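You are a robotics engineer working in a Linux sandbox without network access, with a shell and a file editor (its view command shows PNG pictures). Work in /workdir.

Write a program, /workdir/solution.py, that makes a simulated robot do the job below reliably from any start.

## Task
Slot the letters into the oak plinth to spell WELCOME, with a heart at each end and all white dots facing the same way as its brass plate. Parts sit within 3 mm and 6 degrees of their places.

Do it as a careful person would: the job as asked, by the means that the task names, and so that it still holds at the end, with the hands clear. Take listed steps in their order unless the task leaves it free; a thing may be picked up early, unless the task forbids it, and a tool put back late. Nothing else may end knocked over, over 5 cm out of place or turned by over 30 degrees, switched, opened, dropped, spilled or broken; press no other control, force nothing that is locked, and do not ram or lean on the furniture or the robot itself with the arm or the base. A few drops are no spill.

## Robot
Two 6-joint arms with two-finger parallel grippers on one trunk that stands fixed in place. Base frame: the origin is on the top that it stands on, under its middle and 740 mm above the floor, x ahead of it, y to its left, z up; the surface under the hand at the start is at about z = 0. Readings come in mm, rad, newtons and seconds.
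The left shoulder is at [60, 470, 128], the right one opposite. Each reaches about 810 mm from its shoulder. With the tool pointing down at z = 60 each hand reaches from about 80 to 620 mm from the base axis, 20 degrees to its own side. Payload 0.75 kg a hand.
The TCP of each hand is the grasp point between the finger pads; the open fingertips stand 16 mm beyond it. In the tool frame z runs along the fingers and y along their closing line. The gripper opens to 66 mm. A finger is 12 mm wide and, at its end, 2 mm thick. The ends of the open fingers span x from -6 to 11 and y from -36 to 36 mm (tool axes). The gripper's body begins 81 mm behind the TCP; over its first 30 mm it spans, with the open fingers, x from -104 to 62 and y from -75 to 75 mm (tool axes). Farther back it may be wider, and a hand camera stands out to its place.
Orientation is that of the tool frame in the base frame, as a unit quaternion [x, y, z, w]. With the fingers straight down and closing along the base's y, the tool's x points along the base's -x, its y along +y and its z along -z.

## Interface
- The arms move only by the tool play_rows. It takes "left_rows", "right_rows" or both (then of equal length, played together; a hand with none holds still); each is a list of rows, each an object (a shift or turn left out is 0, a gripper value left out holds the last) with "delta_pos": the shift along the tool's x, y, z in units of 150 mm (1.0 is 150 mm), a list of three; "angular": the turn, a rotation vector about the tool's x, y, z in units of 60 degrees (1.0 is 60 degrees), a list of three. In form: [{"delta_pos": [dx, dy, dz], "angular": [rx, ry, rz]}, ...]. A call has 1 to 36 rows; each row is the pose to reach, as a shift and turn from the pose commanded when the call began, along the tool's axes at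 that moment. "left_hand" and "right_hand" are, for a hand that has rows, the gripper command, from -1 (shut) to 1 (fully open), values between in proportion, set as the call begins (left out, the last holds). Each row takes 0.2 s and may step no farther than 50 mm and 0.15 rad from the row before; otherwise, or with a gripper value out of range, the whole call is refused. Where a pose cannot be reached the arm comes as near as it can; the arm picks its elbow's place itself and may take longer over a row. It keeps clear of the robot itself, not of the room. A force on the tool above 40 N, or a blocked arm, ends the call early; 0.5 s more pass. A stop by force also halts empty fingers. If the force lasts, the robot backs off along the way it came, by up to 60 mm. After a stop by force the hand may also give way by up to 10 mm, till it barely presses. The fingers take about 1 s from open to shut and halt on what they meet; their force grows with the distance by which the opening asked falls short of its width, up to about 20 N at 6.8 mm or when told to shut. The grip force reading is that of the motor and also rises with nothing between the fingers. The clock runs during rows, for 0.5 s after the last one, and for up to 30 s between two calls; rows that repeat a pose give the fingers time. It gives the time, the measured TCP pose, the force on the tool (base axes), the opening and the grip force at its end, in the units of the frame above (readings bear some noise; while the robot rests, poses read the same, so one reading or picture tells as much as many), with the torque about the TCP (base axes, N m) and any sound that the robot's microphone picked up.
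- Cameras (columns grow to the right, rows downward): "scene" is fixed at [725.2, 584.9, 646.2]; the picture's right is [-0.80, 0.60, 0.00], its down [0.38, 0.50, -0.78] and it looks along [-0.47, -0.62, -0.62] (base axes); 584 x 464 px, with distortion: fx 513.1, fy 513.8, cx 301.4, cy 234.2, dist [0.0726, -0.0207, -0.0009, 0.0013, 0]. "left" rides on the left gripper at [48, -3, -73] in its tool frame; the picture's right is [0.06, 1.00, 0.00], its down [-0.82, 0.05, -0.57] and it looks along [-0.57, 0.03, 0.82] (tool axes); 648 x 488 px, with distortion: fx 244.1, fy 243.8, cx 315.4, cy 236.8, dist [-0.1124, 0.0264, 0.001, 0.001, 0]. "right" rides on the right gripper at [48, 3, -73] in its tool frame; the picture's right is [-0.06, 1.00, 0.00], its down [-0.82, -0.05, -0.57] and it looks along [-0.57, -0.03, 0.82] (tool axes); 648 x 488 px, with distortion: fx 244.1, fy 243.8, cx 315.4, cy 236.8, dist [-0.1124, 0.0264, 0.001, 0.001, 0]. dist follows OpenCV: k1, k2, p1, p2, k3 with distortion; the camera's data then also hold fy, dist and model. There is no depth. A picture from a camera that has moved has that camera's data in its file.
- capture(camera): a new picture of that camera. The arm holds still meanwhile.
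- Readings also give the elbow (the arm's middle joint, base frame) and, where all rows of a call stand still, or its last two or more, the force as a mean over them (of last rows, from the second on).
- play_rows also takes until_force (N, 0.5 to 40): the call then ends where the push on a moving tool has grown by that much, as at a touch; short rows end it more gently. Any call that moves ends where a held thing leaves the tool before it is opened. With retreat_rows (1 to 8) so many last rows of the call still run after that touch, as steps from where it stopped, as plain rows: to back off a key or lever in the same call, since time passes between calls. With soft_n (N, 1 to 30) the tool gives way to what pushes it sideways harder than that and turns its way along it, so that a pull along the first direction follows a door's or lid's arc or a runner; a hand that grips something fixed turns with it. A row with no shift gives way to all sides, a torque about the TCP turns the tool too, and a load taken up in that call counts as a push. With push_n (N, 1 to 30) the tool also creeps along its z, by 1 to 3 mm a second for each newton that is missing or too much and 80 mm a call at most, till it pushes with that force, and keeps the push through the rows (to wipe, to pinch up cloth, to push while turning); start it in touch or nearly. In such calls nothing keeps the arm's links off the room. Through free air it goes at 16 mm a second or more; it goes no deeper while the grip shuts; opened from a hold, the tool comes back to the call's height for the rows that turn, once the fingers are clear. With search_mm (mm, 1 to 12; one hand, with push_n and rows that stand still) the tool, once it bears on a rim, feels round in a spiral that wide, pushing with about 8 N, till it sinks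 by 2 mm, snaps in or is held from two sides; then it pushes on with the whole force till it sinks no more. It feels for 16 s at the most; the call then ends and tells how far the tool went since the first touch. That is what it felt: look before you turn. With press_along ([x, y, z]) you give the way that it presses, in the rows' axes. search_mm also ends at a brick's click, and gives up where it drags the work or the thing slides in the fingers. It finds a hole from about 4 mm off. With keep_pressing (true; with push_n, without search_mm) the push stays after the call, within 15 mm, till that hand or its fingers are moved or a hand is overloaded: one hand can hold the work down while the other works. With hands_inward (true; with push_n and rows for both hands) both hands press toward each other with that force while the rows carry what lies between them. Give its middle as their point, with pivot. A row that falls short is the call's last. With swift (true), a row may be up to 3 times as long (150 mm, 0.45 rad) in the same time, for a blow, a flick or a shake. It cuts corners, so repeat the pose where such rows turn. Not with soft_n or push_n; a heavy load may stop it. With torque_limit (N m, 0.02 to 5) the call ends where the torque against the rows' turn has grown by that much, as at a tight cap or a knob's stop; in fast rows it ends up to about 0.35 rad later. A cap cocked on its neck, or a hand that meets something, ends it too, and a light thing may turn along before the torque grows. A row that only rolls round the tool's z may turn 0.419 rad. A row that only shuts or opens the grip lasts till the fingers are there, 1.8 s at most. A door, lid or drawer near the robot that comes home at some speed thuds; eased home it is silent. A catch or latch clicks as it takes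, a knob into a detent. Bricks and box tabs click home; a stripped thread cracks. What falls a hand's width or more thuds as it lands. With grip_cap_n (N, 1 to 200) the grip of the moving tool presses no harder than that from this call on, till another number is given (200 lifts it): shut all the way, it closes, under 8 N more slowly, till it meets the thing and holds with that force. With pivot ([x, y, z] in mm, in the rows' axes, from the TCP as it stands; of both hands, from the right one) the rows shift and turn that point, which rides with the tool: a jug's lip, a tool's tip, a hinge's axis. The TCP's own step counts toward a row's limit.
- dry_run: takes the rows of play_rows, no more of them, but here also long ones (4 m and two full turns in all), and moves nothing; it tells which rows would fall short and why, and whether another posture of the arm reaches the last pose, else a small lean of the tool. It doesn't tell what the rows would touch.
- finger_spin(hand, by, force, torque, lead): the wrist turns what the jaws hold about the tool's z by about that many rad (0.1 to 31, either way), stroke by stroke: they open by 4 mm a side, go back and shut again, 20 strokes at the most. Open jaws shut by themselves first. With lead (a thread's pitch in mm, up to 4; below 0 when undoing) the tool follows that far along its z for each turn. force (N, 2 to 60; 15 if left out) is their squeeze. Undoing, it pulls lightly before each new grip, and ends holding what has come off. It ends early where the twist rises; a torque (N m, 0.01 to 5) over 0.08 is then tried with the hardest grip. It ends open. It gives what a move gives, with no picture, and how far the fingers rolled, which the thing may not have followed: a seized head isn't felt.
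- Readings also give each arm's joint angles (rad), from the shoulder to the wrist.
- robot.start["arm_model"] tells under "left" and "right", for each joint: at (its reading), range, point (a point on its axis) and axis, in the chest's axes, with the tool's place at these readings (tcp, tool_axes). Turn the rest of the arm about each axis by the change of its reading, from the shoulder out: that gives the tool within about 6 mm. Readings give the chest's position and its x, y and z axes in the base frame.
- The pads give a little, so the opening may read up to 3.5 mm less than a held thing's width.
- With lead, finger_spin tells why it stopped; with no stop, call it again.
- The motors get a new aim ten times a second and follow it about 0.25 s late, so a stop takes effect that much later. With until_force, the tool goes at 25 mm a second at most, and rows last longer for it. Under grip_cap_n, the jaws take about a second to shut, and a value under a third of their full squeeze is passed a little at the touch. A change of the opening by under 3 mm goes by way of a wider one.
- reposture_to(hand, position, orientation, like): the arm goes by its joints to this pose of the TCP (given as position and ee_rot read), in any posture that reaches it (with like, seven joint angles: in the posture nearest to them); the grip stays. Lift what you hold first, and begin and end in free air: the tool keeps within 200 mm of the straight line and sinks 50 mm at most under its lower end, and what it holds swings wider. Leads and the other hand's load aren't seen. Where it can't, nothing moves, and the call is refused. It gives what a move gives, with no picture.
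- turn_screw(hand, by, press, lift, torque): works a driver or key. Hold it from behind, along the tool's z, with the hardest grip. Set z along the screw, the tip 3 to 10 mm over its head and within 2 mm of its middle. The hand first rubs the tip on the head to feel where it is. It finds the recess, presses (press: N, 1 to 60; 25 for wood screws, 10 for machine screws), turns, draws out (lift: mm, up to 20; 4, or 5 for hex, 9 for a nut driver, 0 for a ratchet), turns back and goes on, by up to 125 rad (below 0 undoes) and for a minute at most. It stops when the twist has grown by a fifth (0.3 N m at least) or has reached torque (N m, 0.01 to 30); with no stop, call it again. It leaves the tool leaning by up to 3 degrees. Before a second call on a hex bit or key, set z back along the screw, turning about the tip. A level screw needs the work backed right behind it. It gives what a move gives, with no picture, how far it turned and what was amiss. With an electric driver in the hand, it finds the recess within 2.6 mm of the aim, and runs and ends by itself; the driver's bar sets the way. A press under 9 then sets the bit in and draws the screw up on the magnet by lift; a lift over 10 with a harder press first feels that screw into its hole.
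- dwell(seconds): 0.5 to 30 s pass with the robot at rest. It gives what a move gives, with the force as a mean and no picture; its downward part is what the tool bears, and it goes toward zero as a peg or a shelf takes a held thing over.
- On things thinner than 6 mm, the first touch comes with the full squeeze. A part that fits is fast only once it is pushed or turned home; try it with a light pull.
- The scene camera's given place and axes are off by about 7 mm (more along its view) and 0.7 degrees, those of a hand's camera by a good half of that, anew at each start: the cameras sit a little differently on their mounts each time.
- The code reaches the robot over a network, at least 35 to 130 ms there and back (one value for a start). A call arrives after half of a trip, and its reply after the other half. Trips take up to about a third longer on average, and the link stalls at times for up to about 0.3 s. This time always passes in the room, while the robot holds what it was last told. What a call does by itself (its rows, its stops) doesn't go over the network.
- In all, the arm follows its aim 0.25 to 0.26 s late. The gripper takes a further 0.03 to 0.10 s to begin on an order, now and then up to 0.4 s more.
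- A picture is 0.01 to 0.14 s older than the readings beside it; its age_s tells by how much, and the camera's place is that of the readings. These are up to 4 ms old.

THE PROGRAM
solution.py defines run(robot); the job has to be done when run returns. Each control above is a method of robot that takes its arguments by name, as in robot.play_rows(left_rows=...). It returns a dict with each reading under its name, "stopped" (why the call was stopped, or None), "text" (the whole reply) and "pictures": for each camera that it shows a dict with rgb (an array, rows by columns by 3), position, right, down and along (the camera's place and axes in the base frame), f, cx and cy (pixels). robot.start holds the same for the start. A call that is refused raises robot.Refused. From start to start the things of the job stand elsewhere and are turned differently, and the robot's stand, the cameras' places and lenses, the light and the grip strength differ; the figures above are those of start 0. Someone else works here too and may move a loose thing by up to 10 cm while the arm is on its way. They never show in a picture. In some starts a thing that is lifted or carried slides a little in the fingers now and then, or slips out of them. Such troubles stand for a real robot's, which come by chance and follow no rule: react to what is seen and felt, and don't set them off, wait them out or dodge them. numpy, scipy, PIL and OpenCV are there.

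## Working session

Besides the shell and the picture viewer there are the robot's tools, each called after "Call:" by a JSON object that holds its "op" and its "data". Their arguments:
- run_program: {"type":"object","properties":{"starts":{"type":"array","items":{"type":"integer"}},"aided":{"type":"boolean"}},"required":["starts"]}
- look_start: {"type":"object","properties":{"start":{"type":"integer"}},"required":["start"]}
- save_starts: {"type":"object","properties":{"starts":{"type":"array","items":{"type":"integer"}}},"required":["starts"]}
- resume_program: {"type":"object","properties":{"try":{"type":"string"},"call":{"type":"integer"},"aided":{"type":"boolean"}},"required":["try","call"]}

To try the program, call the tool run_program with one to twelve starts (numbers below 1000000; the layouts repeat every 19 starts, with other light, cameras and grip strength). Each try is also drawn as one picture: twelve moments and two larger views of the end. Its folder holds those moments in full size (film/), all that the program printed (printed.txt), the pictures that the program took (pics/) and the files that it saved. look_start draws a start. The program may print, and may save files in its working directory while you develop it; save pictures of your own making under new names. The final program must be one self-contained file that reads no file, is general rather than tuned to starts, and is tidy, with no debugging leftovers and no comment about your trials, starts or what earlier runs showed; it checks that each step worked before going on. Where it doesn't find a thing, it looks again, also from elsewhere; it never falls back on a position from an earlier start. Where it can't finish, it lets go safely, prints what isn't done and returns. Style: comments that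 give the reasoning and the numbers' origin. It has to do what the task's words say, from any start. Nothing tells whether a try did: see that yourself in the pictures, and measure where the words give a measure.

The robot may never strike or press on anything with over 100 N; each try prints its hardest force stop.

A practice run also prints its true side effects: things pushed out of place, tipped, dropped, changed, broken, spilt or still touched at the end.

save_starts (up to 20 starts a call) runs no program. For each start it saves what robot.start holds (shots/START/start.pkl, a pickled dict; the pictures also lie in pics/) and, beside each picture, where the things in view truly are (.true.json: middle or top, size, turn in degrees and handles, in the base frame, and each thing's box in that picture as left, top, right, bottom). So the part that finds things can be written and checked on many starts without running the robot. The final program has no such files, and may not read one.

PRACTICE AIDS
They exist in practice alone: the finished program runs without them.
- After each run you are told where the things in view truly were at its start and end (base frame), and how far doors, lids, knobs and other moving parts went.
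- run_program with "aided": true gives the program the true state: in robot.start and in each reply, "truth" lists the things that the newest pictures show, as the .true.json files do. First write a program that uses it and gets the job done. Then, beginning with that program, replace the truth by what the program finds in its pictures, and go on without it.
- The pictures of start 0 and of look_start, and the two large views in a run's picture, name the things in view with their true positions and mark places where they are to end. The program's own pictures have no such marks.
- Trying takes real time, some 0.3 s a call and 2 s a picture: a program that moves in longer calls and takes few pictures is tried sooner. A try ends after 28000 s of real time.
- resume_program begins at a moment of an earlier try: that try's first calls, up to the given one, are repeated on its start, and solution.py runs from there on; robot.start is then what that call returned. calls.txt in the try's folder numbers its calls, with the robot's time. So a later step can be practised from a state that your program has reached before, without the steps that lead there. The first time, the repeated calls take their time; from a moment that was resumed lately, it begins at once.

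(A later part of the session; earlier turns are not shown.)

```bash
cd /workdir; cat > dev/lg.sh <<'E'
#!/bin/bash
# lg.sh RUN START FROM TO [exclude-regex]
grep -vE "${5:-XXXX}" /workdir/runs/$1_start$2/log.txt | awk -F'[][]' -v a=$3 -v b=$4 '$2>=a && $2<=b' | sed 's/  */ /g; s/\[ /[/g' | cut -c1-${W:-150}
E
chmod +x dev/lg.sh; dev/lg.sh 018 11 355 398; dev/lg.sh 018 11 525 560 glide
```

```text
[355] look right [(0, 0), (131, 131), (0, 0)] slack [-0. -0.2 0.1 0. -0. -0. ]
[355] locate heart [-0.1 -0.1 0.1 0.1 -0.1 -0.1] share 0.95 TRUTH d [-1.9 4.5 0.8] dyaw 10.3 tilt 89 (est 88.5)
[358] look right [(0, 0), (22, 22), (0, 0)] slack [0.1 -0.2 -0.2 0. -0. 0. ]
[358] note [-0.1 -0.1 -0.3 -0. -0.1 -0.3] share 0.93 TRUTH d [-1.8 4.4 0.8] dyaw -2.0 tilt 89 (est 88.5)
[359] glide miss [0.5 0.8 -0.3] ang 0.3 z 75.3 F [1.1 2.5 -5.1]
[359] held 17.0 21.9 off plan [-0.3 0. 0.5 0. 0.3 0. ]
[363] look right [(130, 130), (19, 20), (89, 116)] slack [-0.1 -0. 0.1 0. -0.1 0. ]
[363] note [1.2 -0.3 0.3 -0.2 -0.5 0. ] share 0.75 TRUTH d [-2.2 0.3 0.1] dyaw 0.0 tilt 3 (est 2.5)
[363] check* [5.8 -0.2 -0.6 -0.4 2.8 0.7] share 0.72/0.93 TRUTH d [-2.2 0.3 0.1] dyaw 0.0 tilt 3 (est 2.5)
[365] MOVED 2 [0. -13.3 3.4]
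[365] look right [(93, 103), (47, 55), (57, 98)] slack [0.2 0.1 -0.4 -0. 0. 0. ]
[365] check [-0. 0. 0. -0. 0.2 0. ] share 0.64/0.75 TRUTH d [-1.8 0.8 -0.9] dyaw 0.1 tilt 6 (est 0.2)
[366] glide miss [-0.2 -0.2 0.8] ang 0.2 z 75.0 F [-5. 1.1 1.7]
[367] glide miss [1. -1.9 5.4] ang 0.4 z 67.5 F [-11. -2.7 11.9]
[368] WIGGLE [1.6 -1.9 4.8] F [-3.6 -5.3 1.8]
[369] STOPPED stopped in row 1 (right hand): it sank and bears again, or is held from two sides; the commanded pose is now the measured one
[370] FEEL ['he right tool went since the first touch: [-1.3, -3.5, -6.0]']
[371] glide miss [0.4 -0.5 3.6] ang 0.5 z 59.4 F [-7.5 -3.2 8.9]
[372] glide miss [0.1 -0.1 3.1] ang 0.6 z 58.6 F [-9.3 -3.2 9.8]
[373] look right [(1, 99), (30, 55), (0, 103)] slack [0. 0. 0. 0. 0. 0.]
[373] SETBACK the plinth or a holder is no longer where it was
[377] BARS [array([-0.3, -7.8, -2.5]), array([0.2, -1.6, -0. ]), array([0.3, 12.2, -3.4])]
[383] MOVED 0 [-0.4 7.7 0.6]
[383] look right [(21, 24), (126, 126), (127, 127)] slack [-0. 0.1 0.1 -0. 0. 0. ]
[383] MOVED 0 [0.2 -0.4 1.9]
[383] look left [(161, 162), (68, 68), (0, 0)] slack [0. -0. 0. 0. 0. 0.]
[383] note [-2.4 -0.1 0.1 0. 3.5 -0.4] share 0.79 TRUTH d [-1.2 2.8 0.3] dyaw -0.1 tilt 59 (est 58.5)
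[383] MEASURED [13. -0.1 7.7 0.2 -19.1 -0.4] pad [-21.7 0.2 38.3]
[383] PUT again SEAT cost 3.2
[385] look right [(98, 98), (40, 40), (90, 117)] slack [0. -0.1 0. -0. -0. 0. ]
[385] check [1.5 -0.1 0.2 -0. -0.3 0.3] share 0.73/0.79 TRUTH d [-2.4 4.2 0.6] dyaw 0.3 tilt 1 (est 0.4)
[387] look right [(62, 76), (62, 64), (64, 71)] slack [-0.1 0.1 0. -0. -0. 0. ]
[387] SETBACK the heart has slid in the fingers
[387] check [2.4 -0. 0.4 0. -3.7 0. ] share 0.45/0.79 TRUTH d [-1.2 2.8 0.9] dyaw 0.3 tilt 1 (est 0.1)
[394] look right [(19, 19), (130, 130), (125, 125)] slack [-0. 0.1 0.1 -0. 0. 0. ]
[394] look left [(160, 160), (66, 66), (0, 0)] slack [-0. -0.1 0. -0. 0. -0. ]
[394] note [-1.1 -0.1 0.3 -0. 1.8 -0.3] share 0.85 TRUTH d [-1.4 2.4 -0.4] dyaw 0.2 tilt 60 (est 59.1)
[394] MEASURED [-0.6 -0.1 -0.6 -0.1 0.7 -0.1] pad [-21.5 0.2 38.6]
[394] PUT again SEAT cost 3.3
[396] look right [(99, 102), (38, 38), (85, 115)] slack [-0.1 -0.1 0. -0. -0. -0. ]
[396] check [0.1 0. -0.3 0.1 -2.2 0. ] share 0.62/0.85 TRUTH d [-2. 3. 0.1] dyaw 0.4 tilt 1 (est 0.4)
[398] look right [(68, 83), (63, 64), (60, 85)] slack [-0.1 -0.2 -0. -0. -0. -0. ]
[398] SETBACK the heart has slid in the fingers
[398] check [1.2 -0. 0.1 -0. -1.9 0.2] share 0.42/0.85 TRUTH d [-1.2 3.2 0.2] dyaw 0.6 tilt 1 (est 0.2)
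[526] look right [(6, 6), (27, 27), (76, 76)] slack [-0. 0.1 -0. -0. 0. -0. ]
[526] locate heart [-0.9 -0.4 0.1 -0. 0.1 -0. ] share 0.95 TRUTH d [-0.6 3.9 0.7] dyaw -0.3 tilt 0 (est 0.0)
[530] look right [(2, 2), (7, 7), (6, 6)] slack [-0. 0.1 -0.1 -0. -0. 0. ]
[530] note [0. 0.3 0.7 0. 0.4 -0.5] share 0.82 TRUTH d [-1.1 3.8 0.7] dyaw 0.6 tilt 0 (est 0.1)
[531] held 17.0 21.9 off plan [-0.8 0. -0.3 0. -0. 0. ]
[534] look right [(37, 37), (64, 64), (0, 0)] slack [-0.1 -0.2 0.3 0. 0. 0. ]
[534] note [-0.1 0.3 0.6 0.1 0.4 -0.4] share 0.85 TRUTH d [-1.8 3.3 1. ] dyaw 0.3 tilt 1 (est 0.7)
[534] check* [-0.1 -0.1 -2.3 -0. 0.5 0.1] share 0.85/0.82 TRUTH d [-1.8 3.3 1. ] dyaw 0.3 tilt 1 (est 0.7)
[536] look right [(25, 26), (44, 44), (0, 0)] slack [-0. 0. -0.1 0. 0. -0. ]
[536] check [-0.2 -0.1 -0.3 -0.2 -0.2 -0.1] share 0.88/0.85 TRUTH d [-1.2 4.3 1.5] dyaw 0.2 tilt 0 (est 0.1)
[541] look right [(21, 21), (38, 38), (0, 0)] slack [-0.1 -0.2 -0.2 0. -0. 0. ]
[541] check [-0. -0.3 -0.6 -0.2 -1.2 0. ] share 0.91/0.85 TRUTH d [-1. 3.6 1.5] dyaw 0.2 tilt 0 (est 0.3)
[544] look right [(37, 38), (55, 56), (0, 0)] slack [-0.1 -0.2 0.1 0. 0. 0. ]
[544] locate heart [-0.2 0.2 0.2 -0.1 0. -0.8] share 0.95 TRUTH d [-1.9 3.2 0.5] dyaw -0.6 tilt 0 (est 0.1)
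[547] look right [(35, 43), (120, 125), (0, 0)] slack [-0.1 0. -0. 0. -0. 0. ]
[547] locate heart [0.1 0.1 0.2 -0.4 0. 1.5] share 0.95 TRUTH d [-2.1 3.4 0.7] dyaw 0.9 tilt 0 (est 0.5)
[547] locate E [0.3 0.4 0.3 -0.2 -0.1 0.1] share 0.93 TRUTH d [-2.4 3.4 -0.1] dyaw -0.1 tilt 0 (est 0.4)
[547] locate L [-0.2 0.4 0.3 -0.3 0.3 -0.9] share 0.91 TRUTH d [-1.7 3. 0. ] dyaw 0.2 tilt 0 (est 0.6)
[549] MOVED 0 [0.1 -4.5 0. ]
[549] look right [(58, 66), (117, 118), (85, 87)] slack [0. -0.1 -0.1 0. 0. 0. ]
[549] locate C [-0.5 4.2 0.2 -0.4 0.1 0.7] share 0.90 TRUTH d [-1.4 3.9 -0.1] dyaw 0.4 tilt 0 (est 0.4)
[549] locate O [-0.2 4.2 0.2 -0.4 0.1 -0.7] share 0.94 TRUTH d [-1.7 3.4 -0.1] dyaw -0.3 tilt 0 (est 0.4)
[549] locate M [-0.5 4.2 0.2 -0.2 -0. -0.3] share 0.92 TRUTH d [-1.6 3. 0.1] dyaw 0.1 tilt 0 (est 0.5)
[552] MOVED 0 [-0.6 4.4 0. ]
[552] look left [(68, 68), (0, 0), (0, 0)] slack [0. 0. 0. -0. 0. -0.]
[552] locate E [0.2 -0.5 0.4 0.1 -0.2 0. ] share 0.97 TRUTH d [-1.1 3.8 -0.1] dyaw 0.5 tilt 0 (est 0.2)
[552] locate heart [0.3 -0.4 0.2 0.2 -0.1 0.6] share 0.96 TRUTH d [-1.2 3. 0.6] dyaw 0.3 tilt 0 (est 0.1)
[553] PICK M->6 right A pad [15. 0. 61.] x [0.9 0. 0.5] lean 30>30 cost 12.6 [230. 0. 0.] yaw 0 up [0 0 100]
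[557] look right [(94, 96), (0, 0), (87, 92)] slack [-0.3 0.6 0.6 -0.1 -0. -0. ]
[557] locate M [1.3 -4.6 0.2 0.1 0. 0.3] share 0.96 TRUTH d [-0.7 4.4 0.3] dyaw 0.5 tilt 0 (est 0.4)
```

```bash
cd /workdir; wc -l src/*.py; cat src/10_geometry.py src/20_kinematics.py src/25_arm.py src/30_shapes.py
```

```text
    92 src/10_geometry.py
    74 src/20_kinematics.py
   137 src/25_arm.py
   209 src/30_shapes.py
   180 src/40_view.py
   354 src/50_map.py
   103 src/60_fit.py
   241 src/65_parts.py
    69 src/70_room.py
    80 src/72_grasps.py
    52 src/74_held.py
    67 src/75_paths.py
   152 src/80_plan.py
    88 src/84_mover.py
   202 src/86_scout.py
   131 src/88_handler.py
   169 src/90_job.py
  2400 total
import itertools
from collections import Counter, namedtuple
from contextlib import contextmanager

import cv2
import numpy as np
from scipy import ndimage
from scipy.spatial.transform import Rotation

# ---------------------------------------------------------------------------
# Rigid motions.  Lengths are in mm, angles in rad, poses are 4 x 4 matrices.
# ---------------------------------------------------------------------------

DEG = np.pi / 180
UP = np.array([0.0, 0.0, 1.0])


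def rot_x(a):
    c, s = np.cos(a), np.sin(a)
    return np.array([[1.0, 0, 0], [0, c, -s], [0, s, c]])


def rot_y(a):
    c, s = np.cos(a), np.sin(a)
    return np.array([[c, 0, s], [0, 1.0, 0], [-s, 0, c]])


def rot_z(a):
    c, s = np.cos(a), np.sin(a)
    return np.array([[c, -s, 0], [s, c, 0], [0, 0, 1.0]])


def pose(rot=None, at=(0, 0, 0)):
    out = np.eye(4)
    if rot is not None:
        out[:3, :3] = rot
    out[:3, 3] = at
    return out


def inverse(t):
    return pose(t[:3, :3].T, -t[:3, :3].T @ t[:3, 3])


def apply(t, points):
    return points @ t[:3, :3].T + t[:3, 3]


def shifted(t, by):
    return pose(t[:3, :3], t[:3, 3] + by)


def from_twist(x):
    """The pose of a shift x[:3] and a rotation vector x[3:]."""
    return pose(cv2.Rodrigues(np.array(x[3:], float))[0], x[:3])


def to_twist(t):
    return np.r_[t[:3, 3], Rotation.from_matrix(t[:3, :3]).as_rotvec()]


def gap(a, b):
    """Distance and angle between two poses."""
    cos = (np.sum(a[:3, :3] * b[:3, :3]) - 1) / 2
    return np.linalg.norm(a[:3, 3] - b[:3, 3]), np.arccos(np.clip(cos, -1, 1))


def between(a, b, share):
    return a @ from_twist(share * to_twist(inverse(a) @ b))


def adjoint(t):
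    """Takes a small twist given in the frame t to the frame in which t is given."""
    rot = t[:3, :3]
    out = np.zeros((6, 6))
    out[:3, :3] = out[3:, 3:] = rot
    out[:3, 3:] = np.cross(t[:3, 3], rot.T).T
    return out


def unit(v):
    return v / np.maximum(np.linalg.norm(v, axis=-1, keepdims=True), 1e-9)


def heading(t):
    return np.arctan2(t[1, 0], t[0, 0])


def wrap(a):
    return (a + np.pi) % (2 * np.pi) - np.pi


# ---------------------------------------------------------------------------
# Arm kinematics.  The lengths and limits are those of robot.start["arm_model"];
# its third joint is a dummy and is left out.  The left arm mirrors the right.
# ---------------------------------------------------------------------------

HANDS = ("right", "left")
MIRROR = {"right": 1.0, "left": -1.0}
SHOULDER = {"right": np.array([60.0, -470.0, 128.0]), "left": np.array([60.0, 470.0, 128.0])}
UPPER_ARM = np.array([59.55, 0.0, 300.0])
KINK = np.arctan2(UPPER_ARM[0], UPPER_ARM[2])
FOREARM = 300.0
WRIST_TO_TCP = 199.8
JOINT_LOW = np.array([-3.054, -1.815, 0.035, -3.054, -1.832, -3.054])
JOINT_HIGH = np.array([3.054, 1.221, 3.106, 3.054, 2.199, 3.054])
REAL_JOINTS = [0, 1, 3, 4, 5, 6]


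def other(hand):
    return HANDS[hand == "right"]


def chain(hand, q):
    """The tool's pose, and a point on each joint's axis and that axis."""
    side, shoulder = MIRROR[hand], SHOULDER[hand]
    waist = rot_z(side * q[0])
    upper = waist @ rot_y(q[1])
    elbow = shoulder + upper @ UPPER_ARM
    fore = upper @ rot_y(q[2])
    wrist = elbow + FOREARM * fore[:, 2]
    rolled = fore @ rot_z(side * q[3])
    bent = rolled @ rot_y(q[4])
    tool = pose(bent @ rot_z(side * q[5]), wrist + WRIST_TO_TCP * bent[:, 2])
    points = np.array([shoulder, shoulder, elbow, wrist, wrist, wrist])
    axes = np.array([side * UP, waist[:, 1], waist[:, 1], side * fore[:, 2], rolled[:, 1], side * bent[:, 2]])
    return tool, points, axes


def forward(hand, q):
    return chain(hand, q)[0]


def jacobian(hand, q):
    """The tool's pose, and its twist in its own axes for a turn of each joint."""
    tool, points, axes = chain(hand, q)
    rot = tool[:3, :3]
    return tool, np.c_[np.cross(axes, tool[:3, 3] - points) @ rot, axes @ rot].T


def backward(hand, tools):
    """Joint angles for one tool pose or an array of them, elbow up and wrist bent down; NaN where it is too far."""
    side = MIRROR[hand]
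    x, y, z = np.moveaxis(tools[..., :3, 3] - WRIST_TO_TCP * tools[..., :3, 2] - SHOULDER[hand], -1, 0)
    upper = np.linalg.norm(UPPER_ARM)
    cos = (x * x + y * y + z * z - upper ** 2 - FOREARM ** 2) / (2 * upper * FOREARM)
    fold = np.arccos(np.where(np.abs(cos) < 1, cos, np.nan))
    waist = np.arctan2(y, x)
    lift = np.arctan2(np.hypot(x, y), z) - np.arctan2(FOREARM * np.sin(fold), upper + FOREARM * cos) - KINK
    pitch = lift + fold + KINK
    along = np.stack([np.cos(waist) * np.sin(pitch), np.sin(waist) * np.sin(pitch), np.cos(pitch)], -1)
    across = np.stack([-np.sin(waist), np.cos(waist), 0 * waist], -1)
    rest = np.stack([np.cross(across, along), across, along], -2) @ tools[..., :3, :3]
    return np.stack([side * waist, lift, fold + KINK, side * np.arctan2(rest[..., 1, 2], rest[..., 0, 2]),
                     np.arccos(np.clip(rest[..., 2, 2], -1, 1)),
                     side * np.arctan2(rest[..., 2, 1], -rest[..., 2, 0])], -1)


def strain(q):
    """A cost that rises near a joint's limit and near a straight elbow or wrist; infinite at them."""
    spare = np.minimum(q - JOINT_LOW, JOINT_HIGH - q).min(-1)
    bend = np.minimum(q[..., 2] - KINK, q[..., 4])
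    cost = (np.maximum(0.2 - spare, 0) / 0.15) ** 2 + (np.maximum(0.6 - bend, 0) / 0.3) ** 2
    return np.where((spare > 0.05) & (bend > 0.22), cost, np.inf)


# ---------------------------------------------------------------------------
# Moving an arm
# ---------------------------------------------------------------------------

class Setback(Exception):
    """A step didn't work; the job goes on from a fresh look."""


class Arm:
    """Drives one arm to given joint readings.

    Friction lets each soft joint rest anywhere within a band round its aim, and the arm's weight
    shifts and widens that band.  So each joint is aimed beyond its goal by the edge of the band
    towards which it moves.
    """

    # Aim minus reading of a rising and of a falling joint (mrad), fitted to some hundred moves:
    # a fixed part, and a part for each metre of the gripper's lever about the joint.
    EDGE = np.array([[3, 8.7, 8.5, 3.5, 3, 4], [-3, -4, -12.8, -3.5, -3, -3.5]]) / 1000
    EDGE_BY_LEVER = np.array([[0, -29, -23, -105, -85, 0], [0, -80, 0, -105, -85, 0]]) / 1000
    # The joints read in steps of 1.5 mrad.
    GRAIN = 0.0008

    def __init__(self, robot, hand):
        self.robot, self.hand = robot, hand
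        # What the last moves have shown the edges to differ by.
        self.drift = np.zeros((2, 6))
        self.verdicts = {}
        self.read(robot.start)
        self.aim = self.q

    def edges(self, q):
        tool, points, axes = chain(self.hand, q)
        levers = np.sum(np.cross(apply(tool, -110 * UP) - points, -UP) * axes, 1) / 1000
        return self.EDGE + self.EDGE_BY_LEVER * levers + self.drift

    def read(self, reply):
        self.q = np.array(reply[self.hand + "_joint angles"])[REAL_JOINTS]
        self.opening = reply[self.hand + "_opening"]
        self.grip = reply[self.hand + "_finger_force"]
        self.force = np.array(reply[self.hand + "_wrist_force"])

    def call(self, control, **arguments):
        try:
            reply = control(**arguments)
        except self.robot.Refused as refusal:
            raise Setback(f"a move was refused: {refusal}") from refusal
        self.read(reply)
        return reply

    def sync(self):
        """Rows count from the commanded pose, which no reading tells; a move by joints sets it."""
        self.aim = self.q + self.edges(self.q).mean(0)
        tool = forward(self.hand, self.aim)
        self.call(self.robot.reposture_to, hand=self.hand, position=tool[:3, 3].tolist(),
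                  orientation=Rotation.from_matrix(tool[:3, :3]).as_quat().tolist(),
                  like=np.insert(self.aim, 2, 0.0).tolist())

    def rows(self, aims):
        here = inverse(forward(self.hand, self.aim))
        twists = [to_twist(here @ forward(self.hand, aim)) for aim in aims]
        return {self.hand + "_rows": [{"delta_pos": (t[:3] / 150).tolist(), "angular": (t[3:] / (60 * DEG)).tolist()}
                                      for t in twists]}

    def play(self, aims, **options):
        """Plays aims, in as many calls as it takes to keep each under 36 rows and half a turn."""
        while aims:
            here = forward(self.hand, self.aim)
            count = next((k for k, aim in enumerate(aims) if k == 36 or gap(here, forward(self.hand, aim))[1] > 2.9),
                         len(aims))
            reply = self.call(self.robot.play_rows, **self.rows(aims[:count]), **options)
            self.aim, aims = aims[count - 1], aims[count:]
            # No joint's band reaches farther than 0.05 rad.
            if reply["stopped"] or np.abs(self.aim - self.q).max() > 0.1:
                self.aim = self.q
                raise Setback(reply["stopped"] or "the arm fell short")

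    def may_reach(self, q):
        """Whether the robot, which keeps the arm off its own body by rules of its own, allows these readings."""
        key = tuple(np.round(q, 2))
        if key not in self.verdicts:
            reply = self.robot.dry_run(**self.rows([q + self.edges(q).mean(0)]))
            self.verdicts[key] = "no clear posture" not in reply["text"]
        return self.verdicts[key]

    def fingers(self, opening):
        self.play([self.aim], **{self.hand + "_hand": 2 * opening / FULL_OPENING - 1})

    def feel_for_hole(self):
        """Presses lightly down and feels round in a spiral."""
        down = -forward(self.hand, self.aim)[2, :3]
        self.call(self.robot.play_rows, **self.rows([self.aim]), push_n=8, search_mm=7, press_along=down.tolist())
        self.sync()

    def follow(self, path, step=45.0, learn=True):
        """Moves along a list of joint readings, by at most step (mm) a row."""
        self.drift *= np.exp(-np.abs(path[-1] - self.q).max() / 0.5)
        aims, q, joints = [self.aim], self.q, np.arange(6)
        falls, moved = np.zeros(6, int), np.zeros(6, bool)
        for goal in subdivide(self.hand, [self.q] + list(path), 10.0)[1:]:
            moves = np.abs(goal - q) > self.GRAIN
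            falls, moved = np.where(moves, goal < q, falls), moved | moves
            # A joint that turns back crosses its band before it moves.
            lead = self.edges(goal)[falls, joints]
            aims += [np.where(moves, q + lead, aims[-1]), np.where(moves, goal + lead, aims[-1])]
            q = np.where(moves, goal, q)
        self.play(paced(self.hand, aims, step))
        if learn:
            self.drift[falls, joints] += moved * 0.6 * (q - self.q).clip(-0.01, 0.01)


def lengths(hand, path):
    """The steps of a joint path in mm.  A row may go 50 mm or 0.15 rad, so a rad counts as 330 mm."""
    tools = [forward(hand, q) for q in path]
    steps = np.array([gap(a, b) for a, b in zip(tools, tools[1:])]) * [1, 330]
    return np.maximum(steps.max(1), 200 * np.abs(np.diff(path, axis=0)).max(1))


def subdivide(hand, path, step):
    """Fills a joint path in with points about step (mm) apart."""
    out = [path[0]]
    for a, b in zip(path, path[1:]):
        count = int(lengths(hand, np.linspace(a, b, 5)).sum() / step) + 1
        out += list(np.linspace(a, b, count + 1)[1:])
    return out


def paced(hand, path, step):
    """Rows along a joint path.  They shorten to 2 mm at its end, as the arm stops wide of a long row."""
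    along = np.r_[0, np.cumsum(lengths(hand, path) + 1e-9)]
    left = [0.0]
    while left[-1] < along[-1]:
        left.append(left[-1] + min(step, 2 + 0.45 * left[-1]))
    marks = along[-1] * (1 - np.array(left[-2::-1]) / left[-1])
    return list(np.array([np.interp(marks, along, joint) for joint in np.transpose(path)]).T)


# ---------------------------------------------------------------------------
# The parts.  Each is an outline in its x (reading direction) and z (up), 18 mm
# thick along y, with the dots on the -y face and the origin under the tenon.
# The outlines were measured on pictures rectified to the parts' faces.
# ---------------------------------------------------------------------------

HALF_THICK = 9.0
COLLAR_TOP = 19.6
TOP = 79.0
# Tenon and collar.  The tenon's lowest 2.5 mm are bevelled all round, which guides it into a socket.
FOOT = [(-14, 2.5), (-11.5, 0), (11.5, 0), (14, 2.5), (14, 15), (24, 15),
        (24, COLLAR_TOP), (-24, COLLAR_TOP), (-24, 15), (-14, 15)]
SOCKET_DEPTH = 14.0
PAINT, WOOD = 1, 2


def mirrored(right_half):
    """A symmetric outline from its right half, which is listed from the bottom up."""
    return right_half + [(-x, z) for x, z in right_half[::-1] if x]


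def oval(x, z, half_width, half_height, first, last):
    angles = np.linspace(first, last, int(abs(last - first) / 14) + 1) * DEG
    return [(x + half_width * np.cos(a), max(z + half_height * np.sin(a), COLLAR_TOP)) for a in angles]


# Counter-clockwise round the paint; a second outline is a hole.
OUTLINES = {
    "W": [mirrored([(0, 41), (6.5, COLLAR_TOP), (15.7, COLLAR_TOP), (25.6, TOP), (15.7, TOP), (9.8, 45.3),
                    (3.3, 69.3)])],
    "E": [[(-18.6, COLLAR_TOP), (18.6, COLLAR_TOP), (18.6, 30), (-7.2, 30), (-7.2, 44.3), (13.6, 44.3),
           (13.6, 54.3), (-7.2, 54.3), (-7.2, 68.9), (18.6, 68.9), (18.6, TOP), (-18.6, TOP)]],
    "L": [[(-18.6, COLLAR_TOP), (18.6, COLLAR_TOP), (18.6, 30), (-7.2, 30), (-7.2, TOP), (-18.6, TOP)]],
    "C": [oval(0, 49, 22.6, 30, 29, 331) + oval(0, 49, 11.8, 19.6, 323, 37)],
    "O": [oval(0, 49, 22.3, 30, 0, 345), oval(0, 49, 11.8, 19.5, 345, 0)],
    "M": [mirrored([(0, 32.4), (13.7, 53.9), (13.7, COLLAR_TOP), (24, COLLAR_TOP), (24, TOP), (15, TOP),
                    (0, 50.3)])],
    "T": [mirrored([(5.9, COLLAR_TOP), (5.9, 69), (21.8, 69), (21.8, TOP)])],
    "heart": [mirrored([(5, COLLAR_TOP), (12.5, 27.5), (19.5, 35.5), (23, 41.5), (24.3, 48.5), (23, 54.5),
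                        (19.5, 59), (15, 61.8), (10, 62.6), (5, 61), (1.5, 57.5), (0, 55.5)])],
}
SYMMETRIC = ("W", "O", "M", "T", "heart")
# The sockets' contents as read from the plate's side, and the one spare letter.
WORD = ("heart", "W", "E", "L", "C", "O", "M", "E", "heart")
SPARE = "T"


class Shape:
    """A part's solid, with what is needed to find it in pictures."""

    CELL = 0.25
    CORNER = np.array([-40.0, -12.0])

    def __init__(self, name):
        self.name = name
        self.colour = "pink" if name == "heart" else "green"
        self.outlines = [np.array(outline, float) for outline in OUTLINES[name]]
        self.labels = np.zeros((420, 320), np.uint8)
        for label, outlines in ((WOOD, [np.array(FOOT)]), (PAINT, self.outlines)):
            cells = [np.round((o - self.CORNER) / self.CELL * 16).astype(np.int32) for o in outlines]
            cv2.fillPoly(self.labels, cells, label, shift=4)
        solid = self.labels > 0
        self.distance = self.CELL * (ndimage.distance_transform_edt(~solid)
                                     - ndimage.distance_transform_edt(solid)).astype(np.float32)
        self.paint_depth = self.CELL * ndimage.distance_transform_edt(self.labels == PAINT).astype(np.float32)
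        self.corners = np.concatenate(self.outlines + [np.array(FOOT)])
        self.half = np.array([np.abs(self.corners[:, 0]).max(), HALF_THICK, self.corners[:, 1].max() / 2])
        self.middle = np.array([0, 0, self.half[2]])
        self.weight_at = self.lift(self.grid(2.0, PAINT, WOOD), [0]).mean(0)
        self.paint_points = self.lift(self.grid(5.0, PAINT), [-5.5, 5.5])
        self.foot_points = self.lift(self.grid(5.0, WOOD), [-5.5, 5.5])
        face = self.grid(1.5, PAINT)
        self.face_points = face[self.lookup(self.paint_depth, face) > 2.5]
        self.hull = self.corners[cv2.convexHull(self.corners.astype(np.float32), returnPoints=False)[:, 0]]
        self.hull_points = self.lift(self.hull, [-HALF_THICK, HALF_THICK])
        self.make_edges()
        self.make_rests()

    def lookup(self, table, flat):
        """A table's values at points (x, z) of the outline's plane."""
        cells = (flat - self.CORNER) / self.CELL + 0.5
        return table[cells[..., 1].clip(0, 419).astype(int), cells[..., 0].clip(0, 319).astype(int)]

    def grid(self, spacing, *labels):
        flat = np.stack(np.meshgrid(np.arange(-30 + spacing / 2, 30, spacing), np.arange(spacing / 2, 80, spacing)), -1)
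        return flat[np.isin(self.lookup(self.labels, flat), labels)]

    @staticmethod
    def lift(flat, depths):
        return np.concatenate([np.insert(np.asarray(flat, float), 1, y, axis=1) for y in depths])

    def clearance(self, points):
        """Roughly how far points, in the part's frame, are outside it."""
        flat = points[..., ::2]
        near = flat.clip(self.CORNER + 1, self.CORNER + [79, 104])
        a = self.lookup(self.distance, near) + np.linalg.norm(flat - near, axis=-1)
        b = np.abs(points[..., 1]) - HALF_THICK
        return np.hypot(np.maximum(a, 0), np.maximum(b, 0)) + np.minimum(np.maximum(a, b), 0)

    def make_edges(self):
        """Points along all edges: place, direction, the two faces' normals, label, and whether it is convex."""
        rows, across = [], np.array([0, 1.0, 0])
        for label, outline in [(PAINT, o) for o in self.outlines] + [(WOOD, np.array(FOOT, float))]:
            corners = self.lift(outline, [0])
            sides = np.roll(corners, -1, 0) - corners
            normals = np.cross(across, unit(sides))
            for k, (corner, side, normal) in enumerate(zip(corners, sides, normals)):
                if label == WOOD and min(corner[2], corner[2] + side[2]) < 1:
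                    continue  # the bevel lies in shadow
                joint = label == PAINT and max(corner[2], corner[2] + side[2]) < COLLAR_TOP + 0.1
                count = max(1, int(round(np.linalg.norm(side) / 4)))
                for point in corner + side * (np.arange(count)[:, None] + 0.5) / count:
                    if label == WOOD and self.lookup(self.labels, (point + normal)[::2]) == PAINT:
                        continue
                    for y in (-1, 1):
                        rows.append((point + y * HALF_THICK * across, unit(side), y * across,
                                     y * across if joint else normal, -UP if joint else y * across + normal,
                                     label, not joint, joint))
                before = normals[k - 1]
                joint = label == PAINT and corner[2] < COLLAR_TOP + 0.1
                if joint:
                    before, normal = UP, (normal if abs(normal[0]) > abs(before[0]) else before)
                convex = not joint and np.cross(sides[k - 1], side)[1] < 0
                if abs(normal[0]) > 1e-3 or not joint:
                    for y in (-6, -2, 2, 6):
                        rows.append((corner + y * across, across, before, normal,
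                                     normal - UP if joint else before + normal, label, convex, joint))
        columns = [np.array(column) for column in zip(*rows)]
        self.edge_at, self.edge_along, self.edge_first, self.edge_second, self.edge_out = columns[:5]
        self.edge_label, self.edge_convex, self.edge_joint = columns[5:]
        self.edge_sharp = np.sum(self.edge_first * self.edge_second, 1) < 0.6

    def make_rests(self):
        """The poses in which it can lie on the table, turned so that its middle is over the origin; upright first."""
        turns, steady = [np.eye(3), rot_x(np.pi / 2), rot_x(-np.pi / 2)], [True] * 3
        for a, b in zip(self.hull, np.roll(self.hull, -1, 0)):
            length = np.linalg.norm(b - a)
            share = (self.weight_at[::2] - a) @ (b - a) / length ** 2
            turn = rot_y(np.arctan2(*(b - a)[::-1]))
            if length > 8 and 0 < share < 1 and turn[2, 2] < 0.9:
                turns.append(turn)
                # Some sides carry it only just, and it rolls off them when it is let go.
                steady.append(length * min(share, 1 - share) > 8)
        self.rests = []
        for turn in turns:
            middle = turn @ self.middle
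            self.rests.append(pose(turn, (-middle[0], -middle[1], -(self.hull_points @ turn[2]).min())))
        self.steady_rests = list(itertools.compress(self.rests, steady))

    def cast(self, starts, ways, depth=False):
        """The label that each ray (part's frame, unit direction) meets first, or 0; with depth, also how far it runs."""
        low, high = self.middle - self.half, self.middle + self.half
        ways = np.where(np.abs(ways) < 1e-6, 1e-6, ways)
        a, b = (low - starts) / ways, (high - starts) / ways
        enter, leave = np.maximum(np.minimum(a, b).max(-1), 0), np.maximum(a, b).min(-1)
        met = np.zeros(len(ways), np.uint8)
        some = np.flatnonzero(leave > enter)
        reach = enter[some, None] + (leave - enter)[some, None] * np.linspace(0.01, 0.99, 14)
        flat = np.broadcast_to(starts, ways.shape)[some, None, ::2] + reach[..., None] * ways[some, None, ::2]
        labels = self.lookup(self.labels, flat)
        first = np.arange(len(some)), np.argmax(labels > 0, 1)
        met[some], enter[some] = labels[first], reach[first]
        return (met, enter) if depth else met


SHAPES = {name: Shape(name) for name in OUTLINES}


# ---------------------------------------------------------------------------
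# The gripper, in the tool's frame, as measured with the other hand's camera
# ---------------------------------------------------------------------------

FULL_OPENING = 66.0
# Sections of a finger: z, its span in x, and its span in y beyond half the opening.
FINGER = np.array([(16, -2, 8, 0, 2.5), (0, -6, 11, 0.5, 10), (-20, -16, 17, 3, 22), (-32, -22, 21, 4, 28),
                   (-45, -29, 29, 5, 31), (-57, -25, 25, 6, 32), (-76, -20, 20, 6, 32)], float)
# Rail, camera on its stalk, motor, the block on the far side with its arm, and the wrist: low and high corners.
BODY = np.array([((-22, -78, -98), (26, 78, -76)), ((20, -11, -96), (62, 11, -73)),
                 ((-36, -36, -166), (22, 36, -97)), ((-104, -26, -134), (-58, 26, -96)),
                 ((-60, -16, -132), (-34, 16, -112)), ((-36, -36, -225), (36, 36, -166))], float)


def finger_sections(opening, heights):
    """The corners of both fingers' sections at these z: 2 fingers x heights x 4 corners x 3."""
    x0, x1, y0, y1 = (np.interp(heights, FINGER[::-1, 0], FINGER[::-1, k]) for k in range(1, 5))
    one = np.stack([np.stack([x, y + opening / 2, heights], -1)
                    for x, y in ((x0, y0), (x1, y0), (x1, y1), (x0, y1))], 1)
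    return np.stack([one, one * [1, -1, 1]])


def finger_points(opening):
    """Points on the fingers' skin, close enough that no 10 mm stroke passes between them."""
    corners = finger_sections(opening, np.array([16, 11, 6, 0, -7, -14, -22, -30, -38, -46, -56, -66.0]))
    following = np.roll(corners, -1, 2)
    return np.concatenate([corners, (2 * corners + following)[:, 2:] / 3,
                           (corners + 2 * following)[:, 4:] / 3], 1).reshape(-1, 3)


def box_skin(low, high, spacing):
    axes = [np.linspace(a, b, int(np.ceil((b - a) / spacing)) + 1) for a, b in zip(low, high)]
    points = np.stack(np.meshgrid(*axes), -1).reshape(-1, 3)
    return points[np.any((points == low) | (points == high), 1)]


BODY_POINTS = np.concatenate([box_skin(low, high, 17.0 if high[2] > -100 else 25.0) for low, high in BODY])
# The gripper's outermost points as seen from the side; the lowest of them tells its height over the table.
OUTPOSTS = np.array([(-2, 0, 16), (8, 0, 16), (62, 0, -73), (-104, 0, -96)], float)
```

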